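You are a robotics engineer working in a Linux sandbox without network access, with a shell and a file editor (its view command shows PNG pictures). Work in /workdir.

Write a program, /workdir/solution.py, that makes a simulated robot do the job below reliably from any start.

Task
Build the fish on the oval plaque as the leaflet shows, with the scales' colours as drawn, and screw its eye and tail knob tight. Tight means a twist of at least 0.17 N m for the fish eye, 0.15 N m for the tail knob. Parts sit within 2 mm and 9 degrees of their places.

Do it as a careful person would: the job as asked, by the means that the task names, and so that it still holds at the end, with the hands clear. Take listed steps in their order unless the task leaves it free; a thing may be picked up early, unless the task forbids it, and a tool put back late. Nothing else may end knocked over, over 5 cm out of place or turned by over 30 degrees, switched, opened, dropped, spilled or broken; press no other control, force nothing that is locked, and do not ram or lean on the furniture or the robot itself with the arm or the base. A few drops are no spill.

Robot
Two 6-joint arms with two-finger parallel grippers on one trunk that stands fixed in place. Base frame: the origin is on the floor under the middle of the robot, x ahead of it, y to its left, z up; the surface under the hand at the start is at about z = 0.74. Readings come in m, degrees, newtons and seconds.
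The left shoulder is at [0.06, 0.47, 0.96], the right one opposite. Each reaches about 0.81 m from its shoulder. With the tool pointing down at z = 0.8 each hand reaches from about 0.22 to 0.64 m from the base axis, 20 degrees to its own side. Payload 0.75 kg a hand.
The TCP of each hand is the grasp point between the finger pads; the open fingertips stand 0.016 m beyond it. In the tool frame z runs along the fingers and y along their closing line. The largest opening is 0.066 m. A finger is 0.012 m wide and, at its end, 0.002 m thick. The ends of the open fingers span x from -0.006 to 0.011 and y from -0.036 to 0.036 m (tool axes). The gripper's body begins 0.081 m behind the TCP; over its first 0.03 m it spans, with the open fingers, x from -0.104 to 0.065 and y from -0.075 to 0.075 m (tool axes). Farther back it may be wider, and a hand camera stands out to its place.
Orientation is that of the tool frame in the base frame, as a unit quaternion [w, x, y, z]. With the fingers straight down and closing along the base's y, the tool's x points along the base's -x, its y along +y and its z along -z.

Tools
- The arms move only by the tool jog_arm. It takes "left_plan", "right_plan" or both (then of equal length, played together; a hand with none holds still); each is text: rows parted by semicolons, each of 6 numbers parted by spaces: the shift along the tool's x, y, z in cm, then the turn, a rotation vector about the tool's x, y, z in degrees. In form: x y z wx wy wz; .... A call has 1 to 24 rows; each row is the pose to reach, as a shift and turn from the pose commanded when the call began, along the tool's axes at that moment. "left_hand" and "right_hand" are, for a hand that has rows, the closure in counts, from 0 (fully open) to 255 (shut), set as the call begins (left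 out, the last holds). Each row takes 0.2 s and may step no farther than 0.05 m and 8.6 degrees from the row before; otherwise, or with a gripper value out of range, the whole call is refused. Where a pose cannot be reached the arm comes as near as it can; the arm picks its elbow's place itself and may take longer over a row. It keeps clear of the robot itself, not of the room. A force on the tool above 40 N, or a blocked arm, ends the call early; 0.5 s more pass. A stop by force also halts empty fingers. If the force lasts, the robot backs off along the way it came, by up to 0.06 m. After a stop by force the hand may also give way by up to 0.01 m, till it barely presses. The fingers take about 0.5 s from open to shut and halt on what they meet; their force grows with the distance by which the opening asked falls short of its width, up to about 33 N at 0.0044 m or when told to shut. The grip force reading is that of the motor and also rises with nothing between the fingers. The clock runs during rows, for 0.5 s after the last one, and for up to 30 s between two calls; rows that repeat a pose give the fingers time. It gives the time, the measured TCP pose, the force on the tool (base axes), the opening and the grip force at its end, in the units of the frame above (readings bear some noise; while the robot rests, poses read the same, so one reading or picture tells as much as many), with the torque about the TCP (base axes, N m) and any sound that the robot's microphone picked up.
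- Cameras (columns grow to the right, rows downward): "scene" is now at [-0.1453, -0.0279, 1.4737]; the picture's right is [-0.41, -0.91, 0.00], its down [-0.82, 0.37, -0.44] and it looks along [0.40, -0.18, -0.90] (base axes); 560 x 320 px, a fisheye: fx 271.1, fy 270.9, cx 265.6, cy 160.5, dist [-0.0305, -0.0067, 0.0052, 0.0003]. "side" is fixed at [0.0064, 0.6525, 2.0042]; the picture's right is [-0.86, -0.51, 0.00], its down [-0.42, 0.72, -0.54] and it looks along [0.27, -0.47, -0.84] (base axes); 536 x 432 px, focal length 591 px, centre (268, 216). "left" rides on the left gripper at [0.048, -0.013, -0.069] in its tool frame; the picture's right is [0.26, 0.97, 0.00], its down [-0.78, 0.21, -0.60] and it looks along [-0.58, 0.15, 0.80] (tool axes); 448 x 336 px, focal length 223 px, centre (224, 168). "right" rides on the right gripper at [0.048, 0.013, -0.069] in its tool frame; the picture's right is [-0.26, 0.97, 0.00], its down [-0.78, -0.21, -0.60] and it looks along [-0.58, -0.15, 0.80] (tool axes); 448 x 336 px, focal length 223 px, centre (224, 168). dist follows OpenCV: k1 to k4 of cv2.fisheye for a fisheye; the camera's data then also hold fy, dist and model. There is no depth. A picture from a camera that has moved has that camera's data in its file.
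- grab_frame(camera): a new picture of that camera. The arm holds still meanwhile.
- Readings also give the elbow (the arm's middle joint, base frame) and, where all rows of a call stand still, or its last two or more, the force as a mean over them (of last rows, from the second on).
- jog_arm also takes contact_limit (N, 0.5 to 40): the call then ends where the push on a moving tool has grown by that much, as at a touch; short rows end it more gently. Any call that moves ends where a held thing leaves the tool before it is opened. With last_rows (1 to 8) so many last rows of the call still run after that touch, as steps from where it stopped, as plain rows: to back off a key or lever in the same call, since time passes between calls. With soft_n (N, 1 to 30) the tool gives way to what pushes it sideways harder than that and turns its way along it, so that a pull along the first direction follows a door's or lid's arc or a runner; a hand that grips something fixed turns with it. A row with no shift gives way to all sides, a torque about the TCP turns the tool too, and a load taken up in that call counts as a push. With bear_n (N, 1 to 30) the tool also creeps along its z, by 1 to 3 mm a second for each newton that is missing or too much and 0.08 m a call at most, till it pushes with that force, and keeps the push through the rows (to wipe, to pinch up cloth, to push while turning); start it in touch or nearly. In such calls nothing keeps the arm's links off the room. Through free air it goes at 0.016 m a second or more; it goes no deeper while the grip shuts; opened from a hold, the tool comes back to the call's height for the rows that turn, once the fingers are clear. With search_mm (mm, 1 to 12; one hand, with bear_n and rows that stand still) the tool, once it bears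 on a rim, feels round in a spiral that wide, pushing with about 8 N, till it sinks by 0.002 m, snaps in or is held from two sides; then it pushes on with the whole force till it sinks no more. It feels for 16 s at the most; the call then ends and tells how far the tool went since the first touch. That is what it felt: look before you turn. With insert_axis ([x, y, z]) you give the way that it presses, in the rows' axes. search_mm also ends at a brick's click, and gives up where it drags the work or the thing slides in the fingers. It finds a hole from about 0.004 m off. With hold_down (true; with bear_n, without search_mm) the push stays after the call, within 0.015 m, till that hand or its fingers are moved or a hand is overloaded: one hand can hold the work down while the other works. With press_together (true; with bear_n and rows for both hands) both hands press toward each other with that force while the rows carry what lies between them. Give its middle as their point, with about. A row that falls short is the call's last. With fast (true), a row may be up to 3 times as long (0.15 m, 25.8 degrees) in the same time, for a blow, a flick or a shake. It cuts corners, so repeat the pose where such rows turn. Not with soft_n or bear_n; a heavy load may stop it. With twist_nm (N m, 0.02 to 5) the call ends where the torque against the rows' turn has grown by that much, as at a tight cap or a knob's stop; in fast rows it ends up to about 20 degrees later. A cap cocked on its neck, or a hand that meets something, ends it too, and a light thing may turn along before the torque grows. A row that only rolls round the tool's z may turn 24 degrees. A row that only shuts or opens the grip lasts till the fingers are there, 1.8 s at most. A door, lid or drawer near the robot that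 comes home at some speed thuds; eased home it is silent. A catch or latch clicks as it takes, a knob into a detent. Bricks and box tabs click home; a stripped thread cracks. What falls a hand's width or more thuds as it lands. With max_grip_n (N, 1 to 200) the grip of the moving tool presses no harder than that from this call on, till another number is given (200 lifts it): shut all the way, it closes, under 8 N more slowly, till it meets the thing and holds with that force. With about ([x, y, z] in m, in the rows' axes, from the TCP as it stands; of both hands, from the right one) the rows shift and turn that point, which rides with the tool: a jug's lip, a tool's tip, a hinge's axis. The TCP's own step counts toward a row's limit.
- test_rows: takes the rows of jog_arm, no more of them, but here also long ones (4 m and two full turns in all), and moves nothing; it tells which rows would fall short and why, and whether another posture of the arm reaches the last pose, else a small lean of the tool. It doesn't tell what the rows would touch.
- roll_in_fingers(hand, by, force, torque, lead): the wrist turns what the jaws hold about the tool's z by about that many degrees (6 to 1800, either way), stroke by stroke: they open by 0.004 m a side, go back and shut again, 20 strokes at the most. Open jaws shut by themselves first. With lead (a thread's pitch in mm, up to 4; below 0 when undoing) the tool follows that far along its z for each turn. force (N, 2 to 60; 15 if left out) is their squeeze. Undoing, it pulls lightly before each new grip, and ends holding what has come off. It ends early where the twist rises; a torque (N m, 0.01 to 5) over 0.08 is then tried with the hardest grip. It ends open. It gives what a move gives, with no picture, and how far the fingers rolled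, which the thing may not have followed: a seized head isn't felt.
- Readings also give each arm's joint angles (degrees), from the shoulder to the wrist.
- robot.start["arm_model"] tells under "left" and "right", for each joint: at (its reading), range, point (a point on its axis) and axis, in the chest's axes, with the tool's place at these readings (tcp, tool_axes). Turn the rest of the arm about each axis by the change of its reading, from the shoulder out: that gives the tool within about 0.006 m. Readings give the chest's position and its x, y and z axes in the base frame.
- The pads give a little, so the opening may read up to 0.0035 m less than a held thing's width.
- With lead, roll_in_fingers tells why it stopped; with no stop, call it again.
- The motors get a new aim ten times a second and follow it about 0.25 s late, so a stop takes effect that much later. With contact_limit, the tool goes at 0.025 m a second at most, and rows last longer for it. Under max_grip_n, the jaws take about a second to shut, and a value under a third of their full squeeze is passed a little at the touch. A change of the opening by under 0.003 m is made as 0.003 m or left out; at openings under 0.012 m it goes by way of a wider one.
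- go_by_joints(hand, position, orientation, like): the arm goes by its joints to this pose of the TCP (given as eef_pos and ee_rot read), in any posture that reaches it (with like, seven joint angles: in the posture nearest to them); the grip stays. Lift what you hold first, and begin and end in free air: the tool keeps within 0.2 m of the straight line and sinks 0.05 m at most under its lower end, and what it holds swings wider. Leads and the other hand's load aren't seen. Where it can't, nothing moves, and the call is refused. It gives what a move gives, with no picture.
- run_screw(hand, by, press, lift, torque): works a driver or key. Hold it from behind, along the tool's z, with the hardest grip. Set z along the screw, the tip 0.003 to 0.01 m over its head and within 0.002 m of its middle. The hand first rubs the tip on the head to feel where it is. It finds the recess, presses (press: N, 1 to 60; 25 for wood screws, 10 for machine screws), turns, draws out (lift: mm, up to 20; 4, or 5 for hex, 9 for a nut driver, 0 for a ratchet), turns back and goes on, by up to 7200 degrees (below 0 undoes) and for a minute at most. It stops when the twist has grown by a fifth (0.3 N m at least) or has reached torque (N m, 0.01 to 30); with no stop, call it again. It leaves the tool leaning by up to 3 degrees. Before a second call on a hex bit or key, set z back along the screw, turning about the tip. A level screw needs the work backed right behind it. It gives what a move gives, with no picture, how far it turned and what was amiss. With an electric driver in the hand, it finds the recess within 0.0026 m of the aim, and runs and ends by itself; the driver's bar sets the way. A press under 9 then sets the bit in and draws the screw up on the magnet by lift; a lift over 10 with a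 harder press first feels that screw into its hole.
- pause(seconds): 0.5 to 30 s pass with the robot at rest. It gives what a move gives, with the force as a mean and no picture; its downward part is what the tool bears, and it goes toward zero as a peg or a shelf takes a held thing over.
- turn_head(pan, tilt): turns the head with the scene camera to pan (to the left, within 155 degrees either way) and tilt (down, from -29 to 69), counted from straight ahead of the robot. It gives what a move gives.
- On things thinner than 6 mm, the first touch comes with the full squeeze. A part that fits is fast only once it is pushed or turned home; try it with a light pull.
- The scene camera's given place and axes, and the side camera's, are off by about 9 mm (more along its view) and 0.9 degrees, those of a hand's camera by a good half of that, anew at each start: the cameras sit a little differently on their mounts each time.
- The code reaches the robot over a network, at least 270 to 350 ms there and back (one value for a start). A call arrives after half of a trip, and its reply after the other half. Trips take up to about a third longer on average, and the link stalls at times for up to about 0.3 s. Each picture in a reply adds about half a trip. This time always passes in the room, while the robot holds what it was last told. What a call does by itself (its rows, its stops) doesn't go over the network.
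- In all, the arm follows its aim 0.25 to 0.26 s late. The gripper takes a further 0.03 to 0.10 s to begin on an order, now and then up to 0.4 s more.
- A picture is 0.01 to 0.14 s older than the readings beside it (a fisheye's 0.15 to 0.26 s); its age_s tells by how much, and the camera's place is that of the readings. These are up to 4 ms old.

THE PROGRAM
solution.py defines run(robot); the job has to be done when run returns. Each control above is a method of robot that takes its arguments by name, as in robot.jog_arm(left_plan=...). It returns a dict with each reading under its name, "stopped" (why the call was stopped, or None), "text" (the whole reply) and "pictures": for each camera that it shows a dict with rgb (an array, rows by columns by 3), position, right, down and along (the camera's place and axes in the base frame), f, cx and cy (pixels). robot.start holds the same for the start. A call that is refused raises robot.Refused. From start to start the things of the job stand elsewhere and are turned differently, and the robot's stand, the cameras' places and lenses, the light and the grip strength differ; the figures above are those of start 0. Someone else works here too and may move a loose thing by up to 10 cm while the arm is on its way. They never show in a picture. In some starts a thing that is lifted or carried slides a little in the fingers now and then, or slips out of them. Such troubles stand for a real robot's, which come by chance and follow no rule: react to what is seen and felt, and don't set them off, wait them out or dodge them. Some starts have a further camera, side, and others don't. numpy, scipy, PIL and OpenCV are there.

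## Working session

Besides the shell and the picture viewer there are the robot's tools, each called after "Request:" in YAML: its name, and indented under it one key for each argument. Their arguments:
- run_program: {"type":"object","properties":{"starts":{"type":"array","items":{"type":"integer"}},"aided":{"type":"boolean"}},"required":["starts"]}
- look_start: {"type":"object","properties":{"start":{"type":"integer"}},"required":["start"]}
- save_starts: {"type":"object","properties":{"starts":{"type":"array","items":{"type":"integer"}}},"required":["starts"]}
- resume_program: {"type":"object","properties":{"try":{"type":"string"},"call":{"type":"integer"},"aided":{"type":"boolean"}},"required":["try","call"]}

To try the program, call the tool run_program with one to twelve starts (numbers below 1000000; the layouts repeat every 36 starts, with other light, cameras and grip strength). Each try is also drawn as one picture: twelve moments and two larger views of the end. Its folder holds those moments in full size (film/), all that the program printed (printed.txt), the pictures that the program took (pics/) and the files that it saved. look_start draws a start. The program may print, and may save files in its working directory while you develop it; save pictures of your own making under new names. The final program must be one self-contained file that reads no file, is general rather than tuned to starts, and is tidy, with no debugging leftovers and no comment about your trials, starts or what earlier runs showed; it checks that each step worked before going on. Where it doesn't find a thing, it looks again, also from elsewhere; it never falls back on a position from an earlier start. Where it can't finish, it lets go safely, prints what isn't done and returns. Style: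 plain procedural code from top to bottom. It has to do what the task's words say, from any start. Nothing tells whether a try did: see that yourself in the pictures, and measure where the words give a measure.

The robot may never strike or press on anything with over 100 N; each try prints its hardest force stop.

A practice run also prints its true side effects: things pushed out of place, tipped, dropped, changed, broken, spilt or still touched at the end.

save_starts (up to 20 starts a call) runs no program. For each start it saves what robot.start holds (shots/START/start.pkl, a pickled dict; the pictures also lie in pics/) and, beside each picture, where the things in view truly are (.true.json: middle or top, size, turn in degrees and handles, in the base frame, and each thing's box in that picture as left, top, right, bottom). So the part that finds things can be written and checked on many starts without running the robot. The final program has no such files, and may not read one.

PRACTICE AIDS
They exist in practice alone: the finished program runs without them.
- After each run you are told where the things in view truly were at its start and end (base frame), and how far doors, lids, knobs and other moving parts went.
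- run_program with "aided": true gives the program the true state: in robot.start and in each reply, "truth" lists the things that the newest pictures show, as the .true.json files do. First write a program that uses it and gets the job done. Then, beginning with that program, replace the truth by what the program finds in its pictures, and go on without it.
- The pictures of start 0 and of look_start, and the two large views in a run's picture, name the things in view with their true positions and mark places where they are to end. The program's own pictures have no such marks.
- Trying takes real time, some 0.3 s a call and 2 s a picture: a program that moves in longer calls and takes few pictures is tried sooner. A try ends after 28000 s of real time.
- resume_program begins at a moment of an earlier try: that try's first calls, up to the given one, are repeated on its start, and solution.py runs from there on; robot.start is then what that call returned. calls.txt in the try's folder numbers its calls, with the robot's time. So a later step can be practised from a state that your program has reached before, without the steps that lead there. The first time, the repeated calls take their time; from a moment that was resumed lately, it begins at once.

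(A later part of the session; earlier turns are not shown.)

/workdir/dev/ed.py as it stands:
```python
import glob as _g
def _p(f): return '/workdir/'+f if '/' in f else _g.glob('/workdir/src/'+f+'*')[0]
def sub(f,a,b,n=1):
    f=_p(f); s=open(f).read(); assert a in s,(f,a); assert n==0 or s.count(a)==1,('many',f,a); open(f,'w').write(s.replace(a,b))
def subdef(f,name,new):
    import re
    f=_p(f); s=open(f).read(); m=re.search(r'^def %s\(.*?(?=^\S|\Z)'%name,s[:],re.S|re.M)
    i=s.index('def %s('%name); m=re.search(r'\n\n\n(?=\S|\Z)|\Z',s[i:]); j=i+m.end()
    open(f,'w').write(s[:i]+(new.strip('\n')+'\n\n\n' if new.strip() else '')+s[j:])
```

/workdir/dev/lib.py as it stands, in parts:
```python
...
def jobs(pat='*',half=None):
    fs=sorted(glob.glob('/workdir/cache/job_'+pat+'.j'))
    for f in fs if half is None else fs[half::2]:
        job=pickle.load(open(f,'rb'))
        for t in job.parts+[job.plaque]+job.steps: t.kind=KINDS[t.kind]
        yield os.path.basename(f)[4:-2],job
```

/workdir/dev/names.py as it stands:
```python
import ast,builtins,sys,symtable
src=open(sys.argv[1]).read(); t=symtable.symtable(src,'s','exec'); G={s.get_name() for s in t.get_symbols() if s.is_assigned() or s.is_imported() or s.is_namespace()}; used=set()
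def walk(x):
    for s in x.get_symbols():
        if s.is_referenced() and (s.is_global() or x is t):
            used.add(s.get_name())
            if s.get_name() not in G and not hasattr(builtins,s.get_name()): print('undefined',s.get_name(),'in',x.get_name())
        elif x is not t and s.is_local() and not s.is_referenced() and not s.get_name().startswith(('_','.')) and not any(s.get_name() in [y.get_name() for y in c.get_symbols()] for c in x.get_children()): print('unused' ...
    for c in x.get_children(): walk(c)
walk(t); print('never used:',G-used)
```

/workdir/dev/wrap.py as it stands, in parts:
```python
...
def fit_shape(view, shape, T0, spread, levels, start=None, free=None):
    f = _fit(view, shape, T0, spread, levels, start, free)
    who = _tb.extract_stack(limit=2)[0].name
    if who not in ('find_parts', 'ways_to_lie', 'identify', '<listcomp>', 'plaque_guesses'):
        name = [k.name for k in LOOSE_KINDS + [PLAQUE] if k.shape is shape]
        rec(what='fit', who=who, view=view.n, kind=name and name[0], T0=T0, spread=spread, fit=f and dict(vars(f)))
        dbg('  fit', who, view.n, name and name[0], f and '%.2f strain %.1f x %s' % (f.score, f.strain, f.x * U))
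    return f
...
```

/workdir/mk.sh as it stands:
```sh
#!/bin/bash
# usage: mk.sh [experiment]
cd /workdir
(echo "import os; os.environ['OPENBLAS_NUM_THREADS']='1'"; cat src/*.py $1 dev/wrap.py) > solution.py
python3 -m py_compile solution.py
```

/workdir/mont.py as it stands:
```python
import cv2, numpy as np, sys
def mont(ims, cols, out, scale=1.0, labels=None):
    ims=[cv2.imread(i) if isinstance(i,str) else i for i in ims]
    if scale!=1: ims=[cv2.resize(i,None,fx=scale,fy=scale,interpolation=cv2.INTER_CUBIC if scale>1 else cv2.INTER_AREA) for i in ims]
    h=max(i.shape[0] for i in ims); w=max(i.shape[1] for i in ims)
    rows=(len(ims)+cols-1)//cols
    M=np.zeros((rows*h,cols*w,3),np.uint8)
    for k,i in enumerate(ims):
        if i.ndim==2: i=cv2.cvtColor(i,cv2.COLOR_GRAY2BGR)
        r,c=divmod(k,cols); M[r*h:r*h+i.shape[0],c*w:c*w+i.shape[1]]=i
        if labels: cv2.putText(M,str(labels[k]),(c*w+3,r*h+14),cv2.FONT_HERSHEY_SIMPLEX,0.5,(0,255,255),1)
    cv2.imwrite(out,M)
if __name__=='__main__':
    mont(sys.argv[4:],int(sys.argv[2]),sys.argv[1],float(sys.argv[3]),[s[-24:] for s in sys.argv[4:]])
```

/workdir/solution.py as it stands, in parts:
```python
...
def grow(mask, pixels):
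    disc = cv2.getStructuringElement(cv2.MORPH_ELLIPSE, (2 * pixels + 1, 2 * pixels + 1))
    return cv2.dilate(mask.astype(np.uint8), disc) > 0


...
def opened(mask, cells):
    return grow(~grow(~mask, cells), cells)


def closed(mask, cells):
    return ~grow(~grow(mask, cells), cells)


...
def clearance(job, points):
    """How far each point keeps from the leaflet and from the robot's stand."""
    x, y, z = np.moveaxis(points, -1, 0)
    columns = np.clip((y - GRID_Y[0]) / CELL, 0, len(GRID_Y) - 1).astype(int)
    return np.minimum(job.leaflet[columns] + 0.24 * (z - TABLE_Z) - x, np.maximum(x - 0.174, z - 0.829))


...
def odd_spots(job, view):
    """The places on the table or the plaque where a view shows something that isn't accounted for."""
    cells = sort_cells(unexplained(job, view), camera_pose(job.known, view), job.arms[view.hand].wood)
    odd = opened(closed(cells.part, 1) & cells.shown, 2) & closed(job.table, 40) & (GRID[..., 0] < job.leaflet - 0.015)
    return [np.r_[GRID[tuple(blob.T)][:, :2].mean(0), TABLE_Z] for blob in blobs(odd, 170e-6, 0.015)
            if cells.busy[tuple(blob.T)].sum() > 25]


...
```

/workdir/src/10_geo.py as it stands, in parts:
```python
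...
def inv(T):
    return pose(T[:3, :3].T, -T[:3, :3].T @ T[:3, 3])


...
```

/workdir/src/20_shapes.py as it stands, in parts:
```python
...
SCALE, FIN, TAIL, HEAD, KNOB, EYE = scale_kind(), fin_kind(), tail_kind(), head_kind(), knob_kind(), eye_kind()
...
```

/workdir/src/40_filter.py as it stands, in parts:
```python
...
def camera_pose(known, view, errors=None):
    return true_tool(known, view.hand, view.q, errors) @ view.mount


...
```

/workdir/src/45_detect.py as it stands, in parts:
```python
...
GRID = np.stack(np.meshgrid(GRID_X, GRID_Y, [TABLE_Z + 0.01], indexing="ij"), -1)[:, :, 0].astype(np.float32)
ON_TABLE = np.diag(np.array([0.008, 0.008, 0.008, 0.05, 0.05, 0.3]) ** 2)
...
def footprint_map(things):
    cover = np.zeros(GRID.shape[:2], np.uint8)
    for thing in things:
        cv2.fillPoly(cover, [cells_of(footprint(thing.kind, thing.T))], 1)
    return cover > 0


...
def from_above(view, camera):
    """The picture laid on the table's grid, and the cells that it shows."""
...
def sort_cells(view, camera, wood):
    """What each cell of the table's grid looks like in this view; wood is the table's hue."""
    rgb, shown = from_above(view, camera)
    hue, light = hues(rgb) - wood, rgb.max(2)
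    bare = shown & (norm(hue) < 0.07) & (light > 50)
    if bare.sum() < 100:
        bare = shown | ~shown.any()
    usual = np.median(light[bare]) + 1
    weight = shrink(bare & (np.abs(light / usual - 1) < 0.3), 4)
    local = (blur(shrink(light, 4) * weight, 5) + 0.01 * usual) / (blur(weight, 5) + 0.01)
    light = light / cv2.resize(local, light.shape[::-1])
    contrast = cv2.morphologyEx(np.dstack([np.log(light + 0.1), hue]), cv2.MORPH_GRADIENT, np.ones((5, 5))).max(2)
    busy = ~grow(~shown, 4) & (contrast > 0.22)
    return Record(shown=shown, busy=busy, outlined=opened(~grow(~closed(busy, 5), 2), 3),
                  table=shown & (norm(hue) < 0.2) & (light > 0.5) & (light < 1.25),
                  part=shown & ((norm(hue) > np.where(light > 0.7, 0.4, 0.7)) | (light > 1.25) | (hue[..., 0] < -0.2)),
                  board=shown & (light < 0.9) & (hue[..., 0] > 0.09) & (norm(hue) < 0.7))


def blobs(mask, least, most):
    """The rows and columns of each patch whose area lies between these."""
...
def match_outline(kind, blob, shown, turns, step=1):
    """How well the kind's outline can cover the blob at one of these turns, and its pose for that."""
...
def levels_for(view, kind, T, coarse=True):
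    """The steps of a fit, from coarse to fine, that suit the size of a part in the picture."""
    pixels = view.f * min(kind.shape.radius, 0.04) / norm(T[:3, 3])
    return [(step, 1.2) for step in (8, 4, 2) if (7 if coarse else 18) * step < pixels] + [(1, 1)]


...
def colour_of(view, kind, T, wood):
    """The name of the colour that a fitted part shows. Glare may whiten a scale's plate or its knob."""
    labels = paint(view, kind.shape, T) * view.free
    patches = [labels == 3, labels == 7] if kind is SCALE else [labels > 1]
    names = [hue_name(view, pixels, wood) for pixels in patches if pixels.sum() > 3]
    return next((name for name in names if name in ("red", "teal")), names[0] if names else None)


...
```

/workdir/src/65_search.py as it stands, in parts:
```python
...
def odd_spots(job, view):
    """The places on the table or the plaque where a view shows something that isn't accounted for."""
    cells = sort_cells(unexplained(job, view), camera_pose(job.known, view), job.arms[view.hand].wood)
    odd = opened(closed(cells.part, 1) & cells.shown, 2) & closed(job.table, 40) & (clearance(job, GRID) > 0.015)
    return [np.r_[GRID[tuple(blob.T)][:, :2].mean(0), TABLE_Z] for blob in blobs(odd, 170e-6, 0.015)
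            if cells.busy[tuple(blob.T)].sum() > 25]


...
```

```bash
cd /workdir && cat > dev/m3.py <<'E'
exec(open('/workdir/dev/lib.py').read())
ims=[]
for pat,idx in (('021_start41',(4,5)),('020_start9',(0,6))):
  for run,job in jobs(pat):
    for i in idx:
        v=job.V[i]; C=camera_pose(job.known,v); w=job.arms[v.hand].wood; c=sort_cells(v,C,w); rgb,sh=from_above(v,C)
        im=(rgb*sh[...,None]).astype('u1')[...,::-1]; m=np.dstack([c.busy*255,c.outlined*160,c.part*255]).astype('u1')
        j=int(np.median(np.nonzero(sh)[1])); j=min(max(j,165),830-165); ims.append(np.vstack([im[:300,j-165:j+165],m[:300,j-165:j+165]]))
        for b in blobs(c.outlined&~footprint_map([job.plaque]+job.parts),500e-6,.003):
            o=[]
            for turns in np.arange(0,360,15).reshape(6,4):
                ov,T=match_outline(SCALE,b,c.shown,turns); T=inv(C)@T; f=fit_shape(v,SCALE.shape,T,ON_TABLE,levels_for(v,SCALE,T),T); o.append((round(float(f.score),2),round(float(ov),2),round(f.strain),colour_of(v,SCALE,f.T,w)) if f else (0,))
            print(run,i,GRID[tuple(b.T)].mean(0)[:2],'%.2f'%(len(b)*4e-6/SCALE.area),max(o))
cv2.imwrite('v/a.png',np.hstack(ims))
E
python3 dev/m3.py
```

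```text
021_start41 4 [0.35 0.41] 0.92 (0.58, 0.83, 3, 'white')
021_start41 4 [0.47 0.  ] 1.42 (0.29, 0.17, 0, 'white')
021_start41 5 [0.17 0.55] 0.66 (0.19, 0.56, 0, 'white')
021_start41 5 [0.27 0.54] 0.73 (0.49, 0.67, 1, 'white')
021_start41 5 [0.33 0.19] 0.62 (0.39, 0.57, 3, 'teal')
020_start9 0 [ 0.18 -0.07] 0.51 (0.24, 0.51, 0, 'white')
020_start9 0 [0.19 0.08] 1.08 (0.34, 0.44, 0, 'white')
020_start9 0 [ 0.26 -0.05] 0.41 (0.43, 0.3, 0, 'red')
020_start9 0 [0.26 0.39] 1.52 (0.46, 0.68, 0, 'white')
020_start9 6 [ 0.3  -0.53] 1.23 (0.39, 0.4, 1, 'white')
020_start9 6 [0.26 0.06] 0.41 (0.3, 0.36, 1, 'white')
020_start9 6 [ 0.33 -0.61] 0.43 (0.28, 0.23, 1, 'brass')
```

View /workdir/v/a.png

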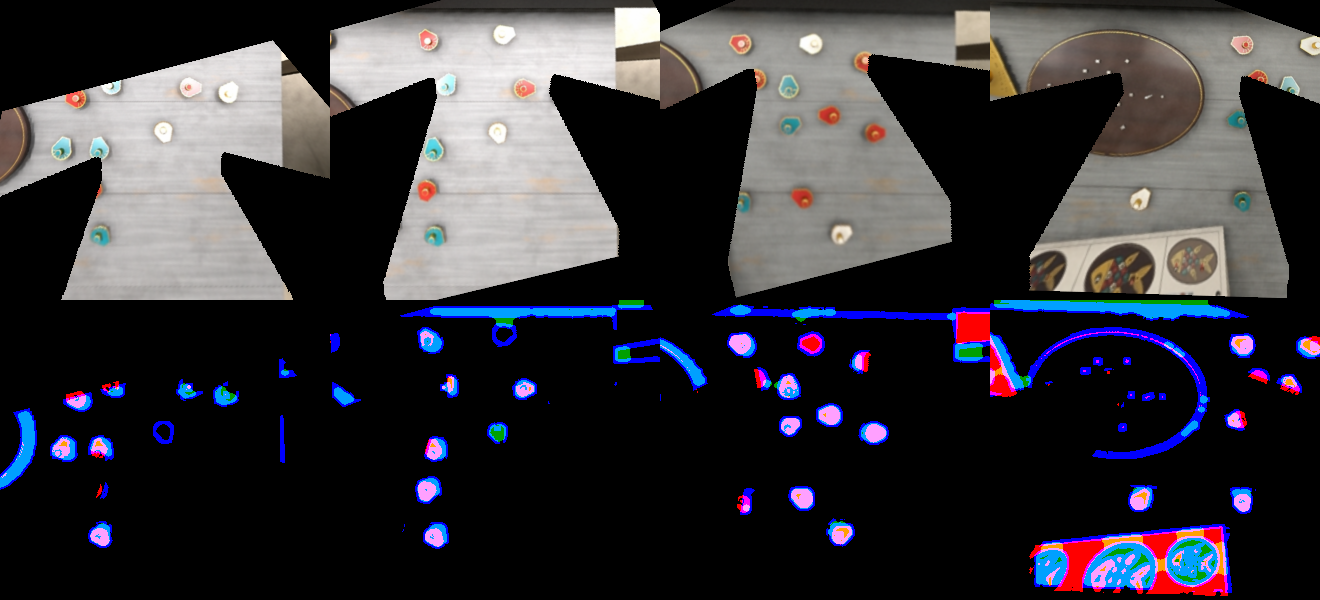

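```bash
cd /workdir && python3 - <<'E'
exec(open('/workdir/dev/ed.py').read())
sub('45','closed(busy, 5)','closed(busy, 8)')
sub('65','''    odd = opened(closed(cells.part, 1) & cells.shown, 2) & closed(job.table, 40) & (clearance(job, GRID) > 0.015)
''','''    odd = opened(closed(cells.part, 1) & cells.shown, 2)
    odd |= cells.outlined & ~grow(odd | footprint_map([job.plaque]), 8)
    odd &= closed(job.table, 40) & (clearance(job, GRID) > 0.015)
''')
E
./mk.sh && python3 dev/names.py solution.py | grep -v unused; df -h /workdir | tail -1; du -sh runs
```

```text
never used: {'_cp', 'heading'}
/dev/vda        252G  7.3G   74G   9% /
4.3G	runs
```

Request:
run_program:
  starts: [40,41,46,2,9,14,20,27,52,53,54,55]
  aided: true

```text
start 40: the program ran to its end; ended at 1453 s after 789 calls; force stops 0; side effects: none; picture: runs/024_start40/film.png
truly, at the start (base frame, m): oval plaque middle [0.394, -0.403, 0.764], turned -90.0 degrees; fish tail middle [0.468, -0.691, 0.748], turned -81.0 degrees; fish fin middle [0.624, -0.711, 0.749], turned -171.0 degrees; fish fin middle [0.527, -0.861, 0.749], turned -173.0 degrees; teal fish scale middle [0.345, 0.168, 0.75], turned 97.0 degrees; red fish scale middle [0.434, 0.115, 0.75], turned -126.0 degrees; red fish scale middle [0.223, -0.077, 0.751], turned -110.0 degrees; white fish scale middle [0.395, -0.156, 0.751], turned -85.0 degrees; teal fish scale middle [0.484, -0.103, 0.75], turned -112.0 degrees; white fish scale middle [0.236, -0.009, 0.75], turned 88.0 degrees; teal fish scale middle [0.651, -0.147, 0.75], turned -43.0 degrees; red fish scale middle [0.454, -0.03, 0.75], turned 23.0 degrees; red fish scale middle [0.303, 0.009, 0.75], turned 32.0 degrees; teal fish scale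 middle [0.498, -0.181, 0.751], turned -99.0 degrees; red fish scale middle [0.303, -0.107, 0.75], turned -122.0 degrees; white fish scale middle [0.561, -0.1, 0.75], turned -7.0 degrees
truly, at the end (base frame, m): oval plaque middle [0.394, -0.403, 0.764], turned -90.0 degrees; fish tail middle [0.395, -0.307, 0.764], turned -89.0 degrees; fish fin middle [0.32, -0.372, 0.765], turned 140.0 degrees; fish fin middle [0.47, -0.372, 0.765], turned 39.0 degrees; teal fish scale middle [0.454, -0.44, 0.766], turned -90.0 degrees; red fish scale middle [0.355, -0.463, 0.766], turned -89.0 degrees; red fish scale middle [0.374, -0.44, 0.766], turned -89.0 degrees; white fish scale middle [0.434, -0.417, 0.766], turned -89.0 degrees; teal fish scale middle [0.395, -0.417, 0.766], turned -91.0 degrees; white fish scale middle [0.355, -0.417, 0.766], turned -90.0 degrees; teal fish scale middle [0.334, -0.44, 0.766], turned -90.0 degrees; red fish scale middle [0.414, -0.44, 0.766], turned -90.0 degrees; red fish scale middle [0.374, -0.394, 0.766], turned -90.0 degrees; teal fish scale middle [0.394, -0.371, 0.766], turned -90.0 degrees; red fish scale middle [0.415, -0.394, 0.766], turned -90.0 degrees; white fish scale middle [0.394, -0.463, 0.766], turned -88.0 degrees
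Not done: fit the tail knob, fit the eye
real 2104 s, cpu 192 s

start 41: the program ran to its end; ended at 2010 s after 990 calls; force stops 0; side effects: none; picture: runs/024_start41/film.png
truly, at the start (base frame, m): oval plaque middle [0.418, -0.151, 0.764], turned -92.0 degrees; fish tail middle [0.433, -0.462, 0.748], turned -87.0 degrees; fish fin middle [0.583, -0.498, 0.749], turned 173.0 degrees; fish fin middle [0.431, -0.598, 0.749], turned 165.0 degrees; teal fish scale middle [0.32, 0.185, 0.75], turned 152.0 degrees; red fish scale middle [0.592, 0.073, 0.75], turned 179.0 degrees; red fish scale middle [0.232, 0.148, 0.751], turned -143.0 degrees; white fish scale middle [0.221, 0.298, 0.75], turned 108.0 degrees; teal fish scale middle [0.447, 0.16, 0.75], turned -168.0 degrees; white fish scale middle [0.337, 0.414, 0.75], turned 140.0 degrees; teal fish scale middle [0.617, 0.163, 0.75], turned 35.0 degrees; red fish scale middle [0.349, 0.114, 0.75], turned -92.0 degrees; red fish scale middle [0.328, 0.339, 0.75], turned 88.0 degrees; teal fish scale middle [0.446, 0.088, 0.75], turned 163.0 degrees; red fish scale middle [0.528, 0.146, 0.75], turned -17.0 degrees; white fish scale middle [0.415, 0.286, 0.75], turned 17.0 degrees
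truly, at the end (base frame, m): oval plaque middle [0.412, -0.155, 0.764], turned -92.0 degrees; fish tail middle [0.415, -0.06, 0.764], turned -93.0 degrees; fish fin middle [0.338, -0.121, 0.765], turned 138.0 degrees; fish fin middle [0.487, -0.127, 0.765], turned 38.0 degrees; teal fish scale middle [0.413, -0.124, 0.766], turned -92.0 degrees; red fish scale middle [0.369, -0.214, 0.766], turned -92.0 degrees; red fish scale middle [0.449, -0.217, 0.766], turned -93.0 degrees; white fish scale middle [0.409, -0.215, 0.766], turned -92.0 degrees; teal fish scale middle [0.47, -0.195, 0.766], turned -93.0 degrees; white fish scale middle [0.371, -0.168, 0.766], turned -92.0 degrees; teal fish scale middle [0.35, -0.19, 0.766], turned -92.0 degrees; red fish scale middle [0.392, -0.146, 0.766], turned -93.0 degrees; red fish scale middle [0.43, -0.194, 0.766], turned -93.0 degrees; teal fish scale middle [0.411, -0.17, 0.766], turned -92.0 degrees; red fish scale middle [0.39, -0.192, 0.766], turned -93.0 degrees; white fish scale middle [0.451, -0.171, 0.766], turned -92.0 degrees
real 3094 s, cpu 277 s

start 46: the program ran to its end; ended at 1540 s after 817 calls; force stops 0; side effects: none; picture: runs/024_start46/film.png
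truly, at the start (base frame, m): oval plaque middle [0.422, -0.157, 0.764], turned -89.0 degrees; fish tail middle [0.543, -0.45, 0.748], turned -14.0 degrees; fish fin middle [0.561, -0.625, 0.749], turned -18.0 degrees; fish fin middle [0.397, -0.646, 0.749], turned 133.0 degrees; teal fish scale middle [0.513, 0.331, 0.75], turned 72.0 degrees; red fish scale middle [0.441, 0.292, 0.751], turned -81.0 degrees; red fish scale middle [0.43, 0.099, 0.751], turned -92.0 degrees; white fish scale middle [0.58, 0.235, 0.75], turned -160.0 degrees; teal fish scale middle [0.598, 0.052, 0.75], turned 25.0 degrees; white fish scale middle [0.311, 0.18, 0.75], turned -91.0 degrees; teal fish scale middle [0.279, 0.245, 0.75], turned 158.0 degrees; red fish scale middle [0.455, 0.185, 0.75], turned 70.0 degrees; red fish scale middle [0.426, 0.403, 0.75], turned 109.0 degrees; teal fish scale middle [0.526, 0.159, 0.75], turned -95.0 degrees; red fish scale middle [0.36, 0.064, 0.751], turned -121.0 degrees; white fish scale middle [0.501, 0.087, 0.75], turned 68.0 degrees
truly, at the end (base frame, m): oval plaque middle [0.416, -0.161, 0.764], turned -90.0 degrees; fish tail middle [0.417, -0.065, 0.764], turned -90.0 degrees; fish fin middle [0.491, -0.131, 0.765], turned 40.0 degrees; fish fin middle [0.342, -0.129, 0.765], turned 140.0 degrees; teal fish scale middle [0.476, -0.199, 0.766], turned -90.0 degrees; red fish scale middle [0.396, -0.198, 0.766], turned -91.0 degrees; red fish scale middle [0.396, -0.152, 0.766], turned -91.0 degrees; white fish scale middle [0.416, -0.221, 0.766], turned -90.0 degrees; teal fish scale middle [0.356, -0.198, 0.766], turned -90.0 degrees; white fish scale middle [0.456, -0.176, 0.766], turned -90.0 degrees; teal fish scale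 middle [0.416, -0.13, 0.766], turned -90.0 degrees; red fish scale middle [0.436, -0.199, 0.766], turned -91.0 degrees; red fish scale middle [0.376, -0.221, 0.766], turned -91.0 degrees; teal fish scale middle [0.416, -0.176, 0.766], turned -90.0 degrees; red fish scale middle [0.436, -0.153, 0.766], turned -90.0 degrees; white fish scale middle [0.376, -0.175, 0.766], turned -90.0 degrees
real 2493 s, cpu 181 s

start 2: the program ran to its end; ended at 1578 s after 843 calls; force stops 0; side effects: none; picture: runs/024_start2/film.png
truly, at the start (base frame, m): oval plaque middle [0.417, -0.209, 0.764], turned -87.0 degrees; fish tail middle [0.465, -0.477, 0.748], turned 70.0 degrees; fish fin middle [0.242, -0.636, 0.749], turned -98.0 degrees; fish fin middle [0.506, -0.638, 0.749], turned -149.0 degrees; teal fish scale middle [0.233, -0.035, 0.75], turned -119.0 degrees; red fish scale middle [0.427, 0.313, 0.75], turned -108.0 degrees; red fish scale middle [0.212, 0.185, 0.751], turned -114.0 degrees; white fish scale middle [0.481, 0.081, 0.75], turned 87.0 degrees; teal fish scale middle [0.599, 0.233, 0.75], turned 38.0 degrees; white fish scale middle [0.344, 0.034, 0.751], turned -73.0 degrees; teal fish scale middle [0.417, 0.045, 0.75], turned 74.0 degrees; red fish scale middle [0.218, 0.11, 0.751], turned -67.0 degrees; red fish scale middle [0.283, 0.232, 0.75], turned -72.0 degrees; teal fish scale middle [0.553, 0.132, 0.75], turned -103.0 degrees; red fish scale middle [0.551, 0.034, 0.75], turned 157.0 degrees; white fish scale middle [0.291, 0.343, 0.75], turned 166.0 degrees
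truly, at the end (base frame, m): oval plaque middle [0.414, -0.212, 0.764], turned -87.0 degrees; fish tail middle [0.408, -0.116, 0.764], turned -87.0 degrees; fish fin middle [0.337, -0.185, 0.765], turned 144.0 degrees; fish fin middle [0.486, -0.177, 0.765], turned 43.0 degrees; teal fish scale middle [0.412, -0.18, 0.766], turned -87.0 degrees; red fish scale middle [0.436, -0.248, 0.766], turned -87.0 degrees; red fish scale middle [0.457, -0.27, 0.766], turned -87.0 degrees; white fish scale middle [0.417, -0.272, 0.766], turned -87.0 degrees; teal fish scale middle [0.476, -0.246, 0.766], turned -86.0 degrees; white fish scale middle [0.454, -0.224, 0.766], turned -87.0 degrees; teal fish scale middle [0.415, -0.226, 0.766], turned -87.0 degrees; red fish scale middle [0.396, -0.25, 0.766], turned -87.0 degrees; red fish scale middle [0.394, -0.204, 0.766], turned -87.0 degrees; teal fish scale middle [0.356, -0.252, 0.766], turned -87.0 degrees; red fish scale middle [0.377, -0.274, 0.766], turned -87.0 degrees; white fish scale middle [0.375, -0.228, 0.766], turned -87.0 degrees
real 2572 s, cpu 174 s

start 9: the program ran to its end; ended at 1690 s after 841 calls; force stops 1, the hardest at 46 N; side effects: none; picture: runs/024_start9/film.png
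truly, at the start (base frame, m): oval plaque middle [0.345, -0.306, 0.764], turned -92.0 degrees; fish tail middle [0.549, -0.597, 0.748], turned 129.0 degrees; fish fin middle [0.606, -0.772, 0.749], turned -97.0 degrees; fish fin middle [0.257, -0.733, 0.749], turned -47.0 degrees; teal fish scale middle [0.325, 0.036, 0.75], turned -174.0 degrees; red fish scale middle [0.38, 0.118, 0.751], turned -91.0 degrees; red fish scale middle [0.414, 0.209, 0.75], turned 89.0 degrees; white fish scale middle [0.555, -0.252, 0.75], turned 142.0 degrees; teal fish scale middle [0.392, -0.064, 0.75], turned -74.0 degrees; white fish scale middle [0.24, 0.079, 0.75], turned -97.0 degrees; teal fish scale middle [0.554, -0.05, 0.75], turned 22.0 degrees; red fish scale middle [0.542, 0.067, 0.75], turned -109.0 degrees; red fish scale middle [0.275, 0.186, 0.75], turned 42.0 degrees; teal fish scale middle [0.401, 0.041, 0.75], turned 112.0 degrees; red fish scale middle [0.312, -0.029, 0.751], turned -76.0 degrees; white fish scale middle [0.612, 0.145, 0.75], turned 109.0 degrees
truly, at the end (base frame, m): oval plaque middle [0.34, -0.308, 0.764], turned -92.0 degrees; fish tail middle [0.344, -0.213, 0.764], turned -92.0 degrees; fish fin middle [0.416, -0.28, 0.765], turned 38.0 degrees; fish fin middle [0.267, -0.274, 0.765], turned 138.0 degrees; teal fish scale middle [0.34, -0.323, 0.766], turned -91.0 degrees; red fish scale middle [0.321, -0.299, 0.766], turned -92.0 degrees; red fish scale middle [0.319, -0.345, 0.766], turned -92.0 degrees; white fish scale middle [0.38, -0.324, 0.766], turned -93.0 degrees; teal fish scale middle [0.342, -0.277, 0.766], turned -92.0 degrees; white fish scale middle [0.3, -0.321, 0.766], turned -91.0 degrees; teal fish scale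 middle [0.279, -0.343, 0.766], turned -93.0 degrees; red fish scale middle [0.378, -0.37, 0.766], turned -92.0 degrees; red fish scale middle [0.298, -0.367, 0.766], turned -92.0 degrees; teal fish scale middle [0.399, -0.348, 0.766], turned -92.0 degrees; red fish scale middle [0.359, -0.346, 0.766], turned -92.0 degrees; white fish scale middle [0.338, -0.368, 0.766], turned -92.0 degrees
real 2699 s, cpu 243 s

start 14: the program ran to its end; ended at 1936 s after 1078 calls; force stops 0; side effects: none; picture: runs/024_start14/film.png
truly, at the start (base frame, m): oval plaque middle [0.333, -0.124, 0.764], turned -90.0 degrees; fish tail middle [0.455, -0.385, 0.748], turned 93.0 degrees; fish fin middle [0.509, -0.502, 0.749], turned -141.0 degrees; fish fin middle [0.316, -0.48, 0.749], turned -120.0 degrees; teal fish scale middle [0.58, 0.224, 0.75], turned 12.0 degrees; red fish scale middle [0.252, 0.363, 0.75], turned -19.0 degrees; red fish scale middle [0.389, 0.167, 0.75], turned -100.0 degrees; white fish scale middle [0.518, 0.042, 0.75], turned 72.0 degrees; teal fish scale middle [0.557, 0.361, 0.75], turned 153.0 degrees; white fish scale middle [0.322, 0.157, 0.751], turned -109.0 degrees; teal fish scale middle [0.439, 0.364, 0.75], turned 105.0 degrees; red fish scale middle [0.253, 0.196, 0.751], turned -86.0 degrees; red fish scale middle [0.328, 0.373, 0.75], turned -123.0 degrees; teal fish scale middle [0.521, -0.051, 0.75], turned -20.0 degrees; red fish scale middle [0.228, 0.284, 0.75], turned -101.0 degrees; white fish scale middle [0.226, 0.101, 0.75], turned 8.0 degrees
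truly, at the end (base frame, m): oval plaque middle [0.326, -0.128, 0.764], turned -89.0 degrees; fish tail middle [0.324, -0.032, 0.764], turned -89.0 degrees; fish fin middle [0.4, -0.096, 0.765], turned 41.0 degrees; fish fin middle [0.25, -0.098, 0.765], turned 141.0 degrees; teal fish scale middle [0.266, -0.166, 0.766], turned -90.0 degrees; red fish scale middle [0.287, -0.189, 0.766], turned -87.0 degrees; red fish scale middle [0.345, -0.119, 0.766], turned -90.0 degrees; white fish scale middle [0.286, -0.143, 0.766], turned -89.0 degrees; teal fish scale middle [0.386, -0.165, 0.766], turned -89.0 degrees; white fish scale middle [0.366, -0.142, 0.766], turned -89.0 degrees; teal fish scale middle [0.326, -0.142, 0.766], turned -89.0 degrees; red fish scale middle [0.306, -0.166, 0.766], turned -87.0 degrees; red fish scale middle [0.346, -0.165, 0.766], turned -89.0 degrees; teal fish scale middle [0.325, -0.096, 0.766], turned -89.0 degrees; red fish scale middle [0.366, -0.188, 0.766], turned -89.0 degrees; white fish scale middle [0.326, -0.188, 0.766], turned -90.0 degrees
real 3074 s, cpu 247 s

start 20: the program ran to its end; ended at 1762 s after 948 calls; force stops 0; side effects: none; picture: runs/024_start20/film.png
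truly, at the start (base frame, m): oval plaque middle [0.421, -0.119, 0.764], turned -88.0 degrees; fish tail middle [0.549, -0.488, 0.748], turned 2.0 degrees; fish fin middle [0.391, -0.479, 0.749], turned 128.0 degrees; fish fin middle [0.413, -0.612, 0.749], turned 46.0 degrees; teal fish scale middle [0.579, 0.413, 0.75], turned 35.0 degrees; red fish scale middle [0.297, 0.379, 0.75], turned -34.0 degrees; red fish scale middle [0.279, 0.225, 0.751], turned -141.0 degrees; white fish scale middle [0.501, 0.309, 0.75], turned 178.0 degrees; teal fish scale middle [0.493, 0.387, 0.75], turned -61.0 degrees; white fish scale middle [0.648, 0.166, 0.75], turned -152.0 degrees; teal fish scale middle [0.592, 0.012, 0.75], turned -176.0 degrees; red fish scale middle [0.442, 0.12, 0.75], turned 29.0 degrees; red fish scale middle [0.55, 0.213, 0.75], turned -111.0 degrees; teal fish scale middle [0.535, 0.136, 0.751], turned -139.0 degrees; red fish scale middle [0.407, 0.327, 0.75], turned -167.0 degrees; white fish scale middle [0.376, 0.191, 0.75], turned -58.0 degrees
truly, at the end (base frame, m): oval plaque middle [0.418, -0.121, 0.764], turned -87.0 degrees; fish tail middle [0.412, -0.025, 0.764], turned -87.0 degrees; fish fin middle [0.491, -0.085, 0.765], turned 43.0 degrees; fish fin middle [0.341, -0.094, 0.765], turned 143.0 degrees; teal fish scale middle [0.418, -0.135, 0.766], turned -86.0 degrees; red fish scale middle [0.381, -0.183, 0.766], turned -86.0 degrees; red fish scale middle [0.439, -0.157, 0.766], turned -87.0 degrees; white fish scale middle [0.379, -0.137, 0.766], turned -87.0 degrees; teal fish scale middle [0.416, -0.089, 0.766], turned -91.0 degrees; white fish scale middle [0.421, -0.181, 0.766], turned -86.0 degrees; teal fish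 scale middle [0.36, -0.161, 0.766], turned -87.0 degrees; red fish scale middle [0.397, -0.113, 0.766], turned -86.0 degrees; red fish scale middle [0.461, -0.179, 0.766], turned -86.0 degrees; teal fish scale middle [0.48, -0.155, 0.766], turned -87.0 degrees; red fish scale middle [0.4, -0.159, 0.766], turned -87.0 degrees; white fish scale middle [0.459, -0.133, 0.766], turned -86.0 degrees
real 2840 s, cpu 232 s

start 27: the program ran to its end; ended at 1573 s after 849 calls; force stops 0; side effects: none; picture: runs/024_start27/film.png
truly, at the start (base frame, m): oval plaque middle [0.375, -0.198, 0.764], turned -90.0 degrees; fish tail middle [0.492, -0.482, 0.748], turned 157.0 degrees; fish fin middle [0.263, -0.679, 0.749], turned 132.0 degrees; fish fin middle [0.637, -0.544, 0.749], turned 176.0 degrees; teal fish scale middle [0.54, 0.245, 0.75], turned -1.0 degrees; red fish scale middle [0.417, 0.322, 0.75], turned -107.0 degrees; red fish scale middle [0.28, 0.189, 0.75], turned 151.0 degrees; white fish scale middle [0.382, 0.182, 0.75], turned 11.0 degrees; teal fish scale middle [0.517, 0.046, 0.75], turned -80.0 degrees; white fish scale middle [0.318, 0.067, 0.751], turned -109.0 degrees; teal fish scale middle [0.337, 0.37, 0.75], turned 91.0 degrees; red fish scale middle [0.25, 0.101, 0.751], turned -64.0 degrees; red fish scale middle [0.397, 0.023, 0.75], turned 143.0 degrees; teal fish scale middle [0.47, 0.171, 0.75], turned 18.0 degrees; red fish scale middle [0.345, 0.267, 0.75], turned -158.0 degrees; white fish scale middle [0.271, 0.28, 0.75], turned 155.0 degrees
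truly, at the end (base frame, m): oval plaque middle [0.368, -0.205, 0.764], turned -89.0 degrees; fish tail middle [0.367, -0.109, 0.764], turned -90.0 degrees; fish fin middle [0.442, -0.173, 0.765], turned 41.0 degrees; fish fin middle [0.293, -0.174, 0.765], turned 141.0 degrees; teal fish scale middle [0.368, -0.219, 0.766], turned -89.0 degrees; red fish scale middle [0.328, -0.266, 0.766], turned -89.0 degrees; red fish scale middle [0.348, -0.243, 0.766], turned -89.0 degrees; white fish scale middle [0.328, -0.22, 0.766], turned -89.0 degrees; teal fish scale middle [0.308, -0.243, 0.766], turned -90.0 degrees; white fish scale middle [0.408, -0.219, 0.766], turned -89.0 degrees; teal fish scale middle [0.428, -0.241, 0.766], turned -89.0 degrees; red fish scale middle [0.388, -0.242, 0.766], turned -89.0 degrees; red fish scale middle [0.347, -0.196, 0.766], turned -89.0 degrees; teal fish scale middle [0.367, -0.173, 0.766], turned -89.0 degrees; red fish scale middle [0.409, -0.265, 0.766], turned -89.0 degrees; white fish scale middle [0.369, -0.265, 0.766], turned -89.0 degrees
real 2571 s, cpu 202 s

start 52: the program ran to its end; ended at 1352 s after 721 calls; force stops 0; side effects: none; picture: runs/024_start52/film.png
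truly, at the start (base frame, m): oval plaque middle [0.375, -0.298, 0.764], turned -90.0 degrees; fish tail middle [0.404, -0.562, 0.748], turned -2.0 degrees; fish fin middle [0.556, -0.736, 0.749], turned -54.0 degrees; fish fin middle [0.55, -0.584, 0.749], turned -3.0 degrees; teal fish scale middle [0.375, 0.068, 0.75], turned 83.0 degrees; red fish scale middle [0.53, 0.042, 0.75], turned 164.0 degrees; red fish scale middle [0.361, 0.233, 0.75], turned 18.0 degrees; white fish scale middle [0.555, -0.336, 0.75], turned 165.0 degrees; teal fish scale middle [0.453, 0.058, 0.75], turned -116.0 degrees; white fish scale middle [0.376, 0.16, 0.75], turned 59.0 degrees; teal fish scale middle [0.473, 0.156, 0.75], turned 159.0 degrees; red fish scale middle [0.411, -0.008, 0.75], turned 2.0 degrees; red fish scale middle [0.274, 0.117, 0.75], turned 148.0 degrees; teal fish scale middle [0.543, -0.034, 0.75], turned 101.0 degrees; red fish scale middle [0.239, -0.087, 0.75], turned -12.0 degrees; white fish scale middle [0.554, -0.15, 0.75], turned -121.0 degrees
truly, at the end (base frame, m): oval plaque middle [0.37, -0.3, 0.764], turned -91.0 degrees; fish tail middle [0.372, -0.205, 0.764], turned -91.0 degrees; fish fin middle [0.445, -0.271, 0.765], turned 39.0 degrees; fish fin middle [0.296, -0.268, 0.765], turned 139.0 degrees; teal fish scale middle [0.371, -0.269, 0.766], turned -90.0 degrees; red fish scale middle [0.329, -0.36, 0.766], turned -91.0 degrees; red fish scale middle [0.409, -0.362, 0.766], turned -91.0 degrees; white fish scale middle [0.33, -0.314, 0.766], turned -92.0 degrees; teal fish scale middle [0.429, -0.339, 0.766], turned -91.0 degrees; white fish scale middle [0.369, -0.361, 0.766], turned -91.0 degrees; teal fish scale middle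 [0.31, -0.336, 0.766], turned -91.0 degrees; red fish scale middle [0.35, -0.292, 0.766], turned -91.0 degrees; red fish scale middle [0.349, -0.337, 0.766], turned -91.0 degrees; teal fish scale middle [0.37, -0.315, 0.766], turned -91.0 degrees; red fish scale middle [0.39, -0.338, 0.766], turned -91.0 degrees; white fish scale middle [0.41, -0.316, 0.766], turned -91.0 degrees
real 2209 s, cpu 177 s

start 53: the program ran to its end; ended at 1562 s after 821 calls; force stops 0; side effects: none; picture: runs/024_start53/film.png
truly, at the start (base frame, m): oval plaque middle [0.418, -0.235, 0.764], turned -90.0 degrees; fish tail middle [0.525, -0.5, 0.748], turned -73.0 degrees; fish fin middle [0.327, -0.641, 0.749], turned 70.0 degrees; fish fin middle [0.46, -0.643, 0.749], turned 141.0 degrees; teal fish scale middle [0.293, 0.258, 0.75], turned -153.0 degrees; red fish scale middle [0.365, 0.123, 0.751], turned -89.0 degrees; red fish scale middle [0.407, 0.213, 0.75], turned -159.0 degrees; white fish scale middle [0.386, 0.312, 0.75], turned 36.0 degrees; teal fish scale middle [0.586, -0.127, 0.75], turned 169.0 degrees; white fish scale middle [0.37, -0.014, 0.75], turned 29.0 degrees; teal fish scale middle [0.462, 0.11, 0.75], turned 93.0 degrees; red fish scale middle [0.609, 0.148, 0.75], turned -66.0 degrees; red fish scale middle [0.579, 0.232, 0.75], turned 114.0 degrees; teal fish scale middle [0.588, -0.046, 0.75], turned -30.0 degrees; red fish scale middle [0.484, 0.217, 0.75], turned 65.0 degrees; white fish scale middle [0.479, 0.037, 0.751], turned -48.0 degrees
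truly, at the end (base frame, m): oval plaque middle [0.41, -0.24, 0.764], turned -89.0 degrees; fish tail middle [0.408, -0.144, 0.764], turned -89.0 degrees; fish fin middle [0.335, -0.21, 0.765], turned 141.0 degrees; fish fin middle [0.484, -0.207, 0.765], turned 41.0 degrees; teal fish scale middle [0.471, -0.276, 0.766], turned -89.0 degrees; red fish scale middle [0.39, -0.231, 0.766], turned -89.0 degrees; red fish scale middle [0.431, -0.276, 0.766], turned -89.0 degrees; white fish scale middle [0.371, -0.255, 0.766], turned -88.0 degrees; teal fish scale middle [0.409, -0.208, 0.766], turned -89.0 degrees; white fish scale middle [0.451, -0.253, 0.766], turned -89.0 degrees; teal fish scale middle [0.411, -0.254, 0.766], turned -89.0 degrees; red fish scale middle [0.372, -0.301, 0.766], turned -89.0 degrees; red fish scale middle [0.452, -0.299, 0.766], turned -89.0 degrees; teal fish scale middle [0.351, -0.278, 0.766], turned -86.0 degrees; red fish scale middle [0.391, -0.277, 0.766], turned -88.0 degrees; white fish scale middle [0.412, -0.3, 0.766], turned -89.0 degrees
real 2530 s, cpu 178 s

start 54: the program ran to its end; ended at 3329 s after 1757 calls; force stops 0; side effects: none; picture: runs/024_start54/film.png
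truly, at the start (base frame, m): oval plaque middle [0.362, -0.295, 0.764], turned -89.0 degrees; fish tail middle [0.451, -0.564, 0.748], turned -102.0 degrees; fish fin middle [0.678, -0.657, 0.749], turned -59.0 degrees; fish fin middle [0.391, -0.828, 0.749], turned -70.0 degrees; teal fish scale middle [0.337, 0.098, 0.75], turned 89.0 degrees; red fish scale middle [0.394, 0.223, 0.75], turned 69.0 degrees; red fish scale middle [0.301, 0.192, 0.75], turned 2.0 degrees; white fish scale middle [0.432, -0.074, 0.751], turned -86.0 degrees; teal fish scale middle [0.527, 0.018, 0.75], turned -86.0 degrees; white fish scale middle [0.318, 0.008, 0.751], turned -110.0 degrees; teal fish scale middle [0.456, 0.079, 0.75], turned 87.0 degrees; red fish scale middle [0.231, -0.048, 0.751], turned -59.0 degrees; red fish scale middle [0.549, 0.144, 0.75], turned 22.0 degrees; teal fish scale middle [0.499, -0.053, 0.75], turned -167.0 degrees; red fish scale middle [0.328, -0.063, 0.75], turned 18.0 degrees; white fish scale middle [0.425, -0.006, 0.75], turned 92.0 degrees
truly, at the end (base frame, m): oval plaque middle [0.354, -0.299, 0.764], turned -89.0 degrees; fish tail middle [0.353, -0.203, 0.764], turned -91.0 degrees; fish fin middle [0.279, -0.27, 0.765], turned 141.0 degrees; fish fin middle [0.428, -0.267, 0.765], turned 42.0 degrees; teal fish scale middle [0.354, -0.314, 0.766], turned -89.0 degrees; red fish scale middle [0.374, -0.336, 0.766], turned -89.0 degrees; red fish scale middle [0.395, -0.359, 0.766], turned -89.0 degrees; white fish scale middle [0.314, -0.314, 0.766], turned -90.0 degrees; teal fish scale middle [0.295, -0.338, 0.766], turned -86.0 degrees; white fish scale middle [0.394, -0.313, 0.766], turned -89.0 degrees; teal fish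 scale middle [0.415, -0.336, 0.766], turned -89.0 degrees; red fish scale middle [0.374, -0.29, 0.766], turned -89.0 degrees; red fish scale middle [0.315, -0.36, 0.766], turned -89.0 degrees; teal fish scale middle [0.353, -0.268, 0.766], turned -89.0 degrees; red fish scale middle [0.335, -0.337, 0.766], turned -90.0 degrees; white fish scale middle [0.355, -0.36, 0.766], turned -88.0 degrees
real 4816 s, cpu 593 s

start 55: the program ran to its end; ended at 1345 s after 707 calls; force stops 0; side effects: none; picture: runs/024_start55/film.png
truly, at the start (base frame, m): oval plaque middle [0.366, -0.332, 0.764], turned -89.0 degrees; fish tail middle [0.452, -0.649, 0.748], turned -102.0 degrees; fish fin middle [0.591, -0.677, 0.749], turned 107.0 degrees; fish fin middle [0.519, -0.8, 0.749], turned 152.0 degrees; teal fish scale middle [0.487, 0.114, 0.75], turned 155.0 degrees; red fish scale middle [0.397, 0.044, 0.75], turned -178.0 degrees; red fish scale middle [0.228, 0.025, 0.751], turned -136.0 degrees; white fish scale middle [0.392, -0.086, 0.751], turned -71.0 degrees; teal fish scale middle [0.461, -0.061, 0.75], turned 108.0 degrees; white fish scale middle [0.528, 0.027, 0.75], turned 152.0 degrees; teal fish scale middle [0.25, -0.082, 0.75], turned 140.0 degrees; red fish scale middle [0.57, -0.045, 0.75], turned -27.0 degrees; red fish scale middle [0.387, 0.123, 0.75], turned -172.0 degrees; teal fish scale middle [0.577, -0.161, 0.75], turned 26.0 degrees; red fish scale middle [0.327, -0.045, 0.75], turned -101.0 degrees; white fish scale middle [0.222, 0.156, 0.75], turned -44.0 degrees
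truly, at the end (base frame, m): oval plaque middle [0.36, -0.335, 0.764], turned -88.0 degrees; fish tail middle [0.357, -0.239, 0.764], turned -89.0 degrees; fish fin middle [0.434, -0.301, 0.765], turned 42.0 degrees; fish fin middle [0.285, -0.306, 0.765], turned 142.0 degrees; teal fish scale middle [0.301, -0.374, 0.766], turned -89.0 degrees; red fish scale middle [0.34, -0.327, 0.766], turned -89.0 degrees; red fish scale middle [0.381, -0.372, 0.766], turned -87.0 degrees; white fish scale middle [0.4, -0.348, 0.766], turned -88.0 degrees; teal fish scale middle [0.359, -0.303, 0.766], turned -88.0 degrees; white fish scale middle [0.362, -0.395, 0.766], turned -88.0 degrees; teal fish scale middle [0.36, -0.349, 0.766], turned -88.0 degrees; red fish scale middle [0.322, -0.396, 0.766], turned -88.0 degrees; red fish scale middle [0.341, -0.373, 0.766], turned -88.0 degrees; teal fish scale middle [0.421, -0.371, 0.766], turned -88.0 degrees; red fish scale middle [0.38, -0.326, 0.766], turned -88.0 degrees; white fish scale middle [0.321, -0.35, 0.766], turned -89.0 degrees
real 2236 s, cpu 169 s
```

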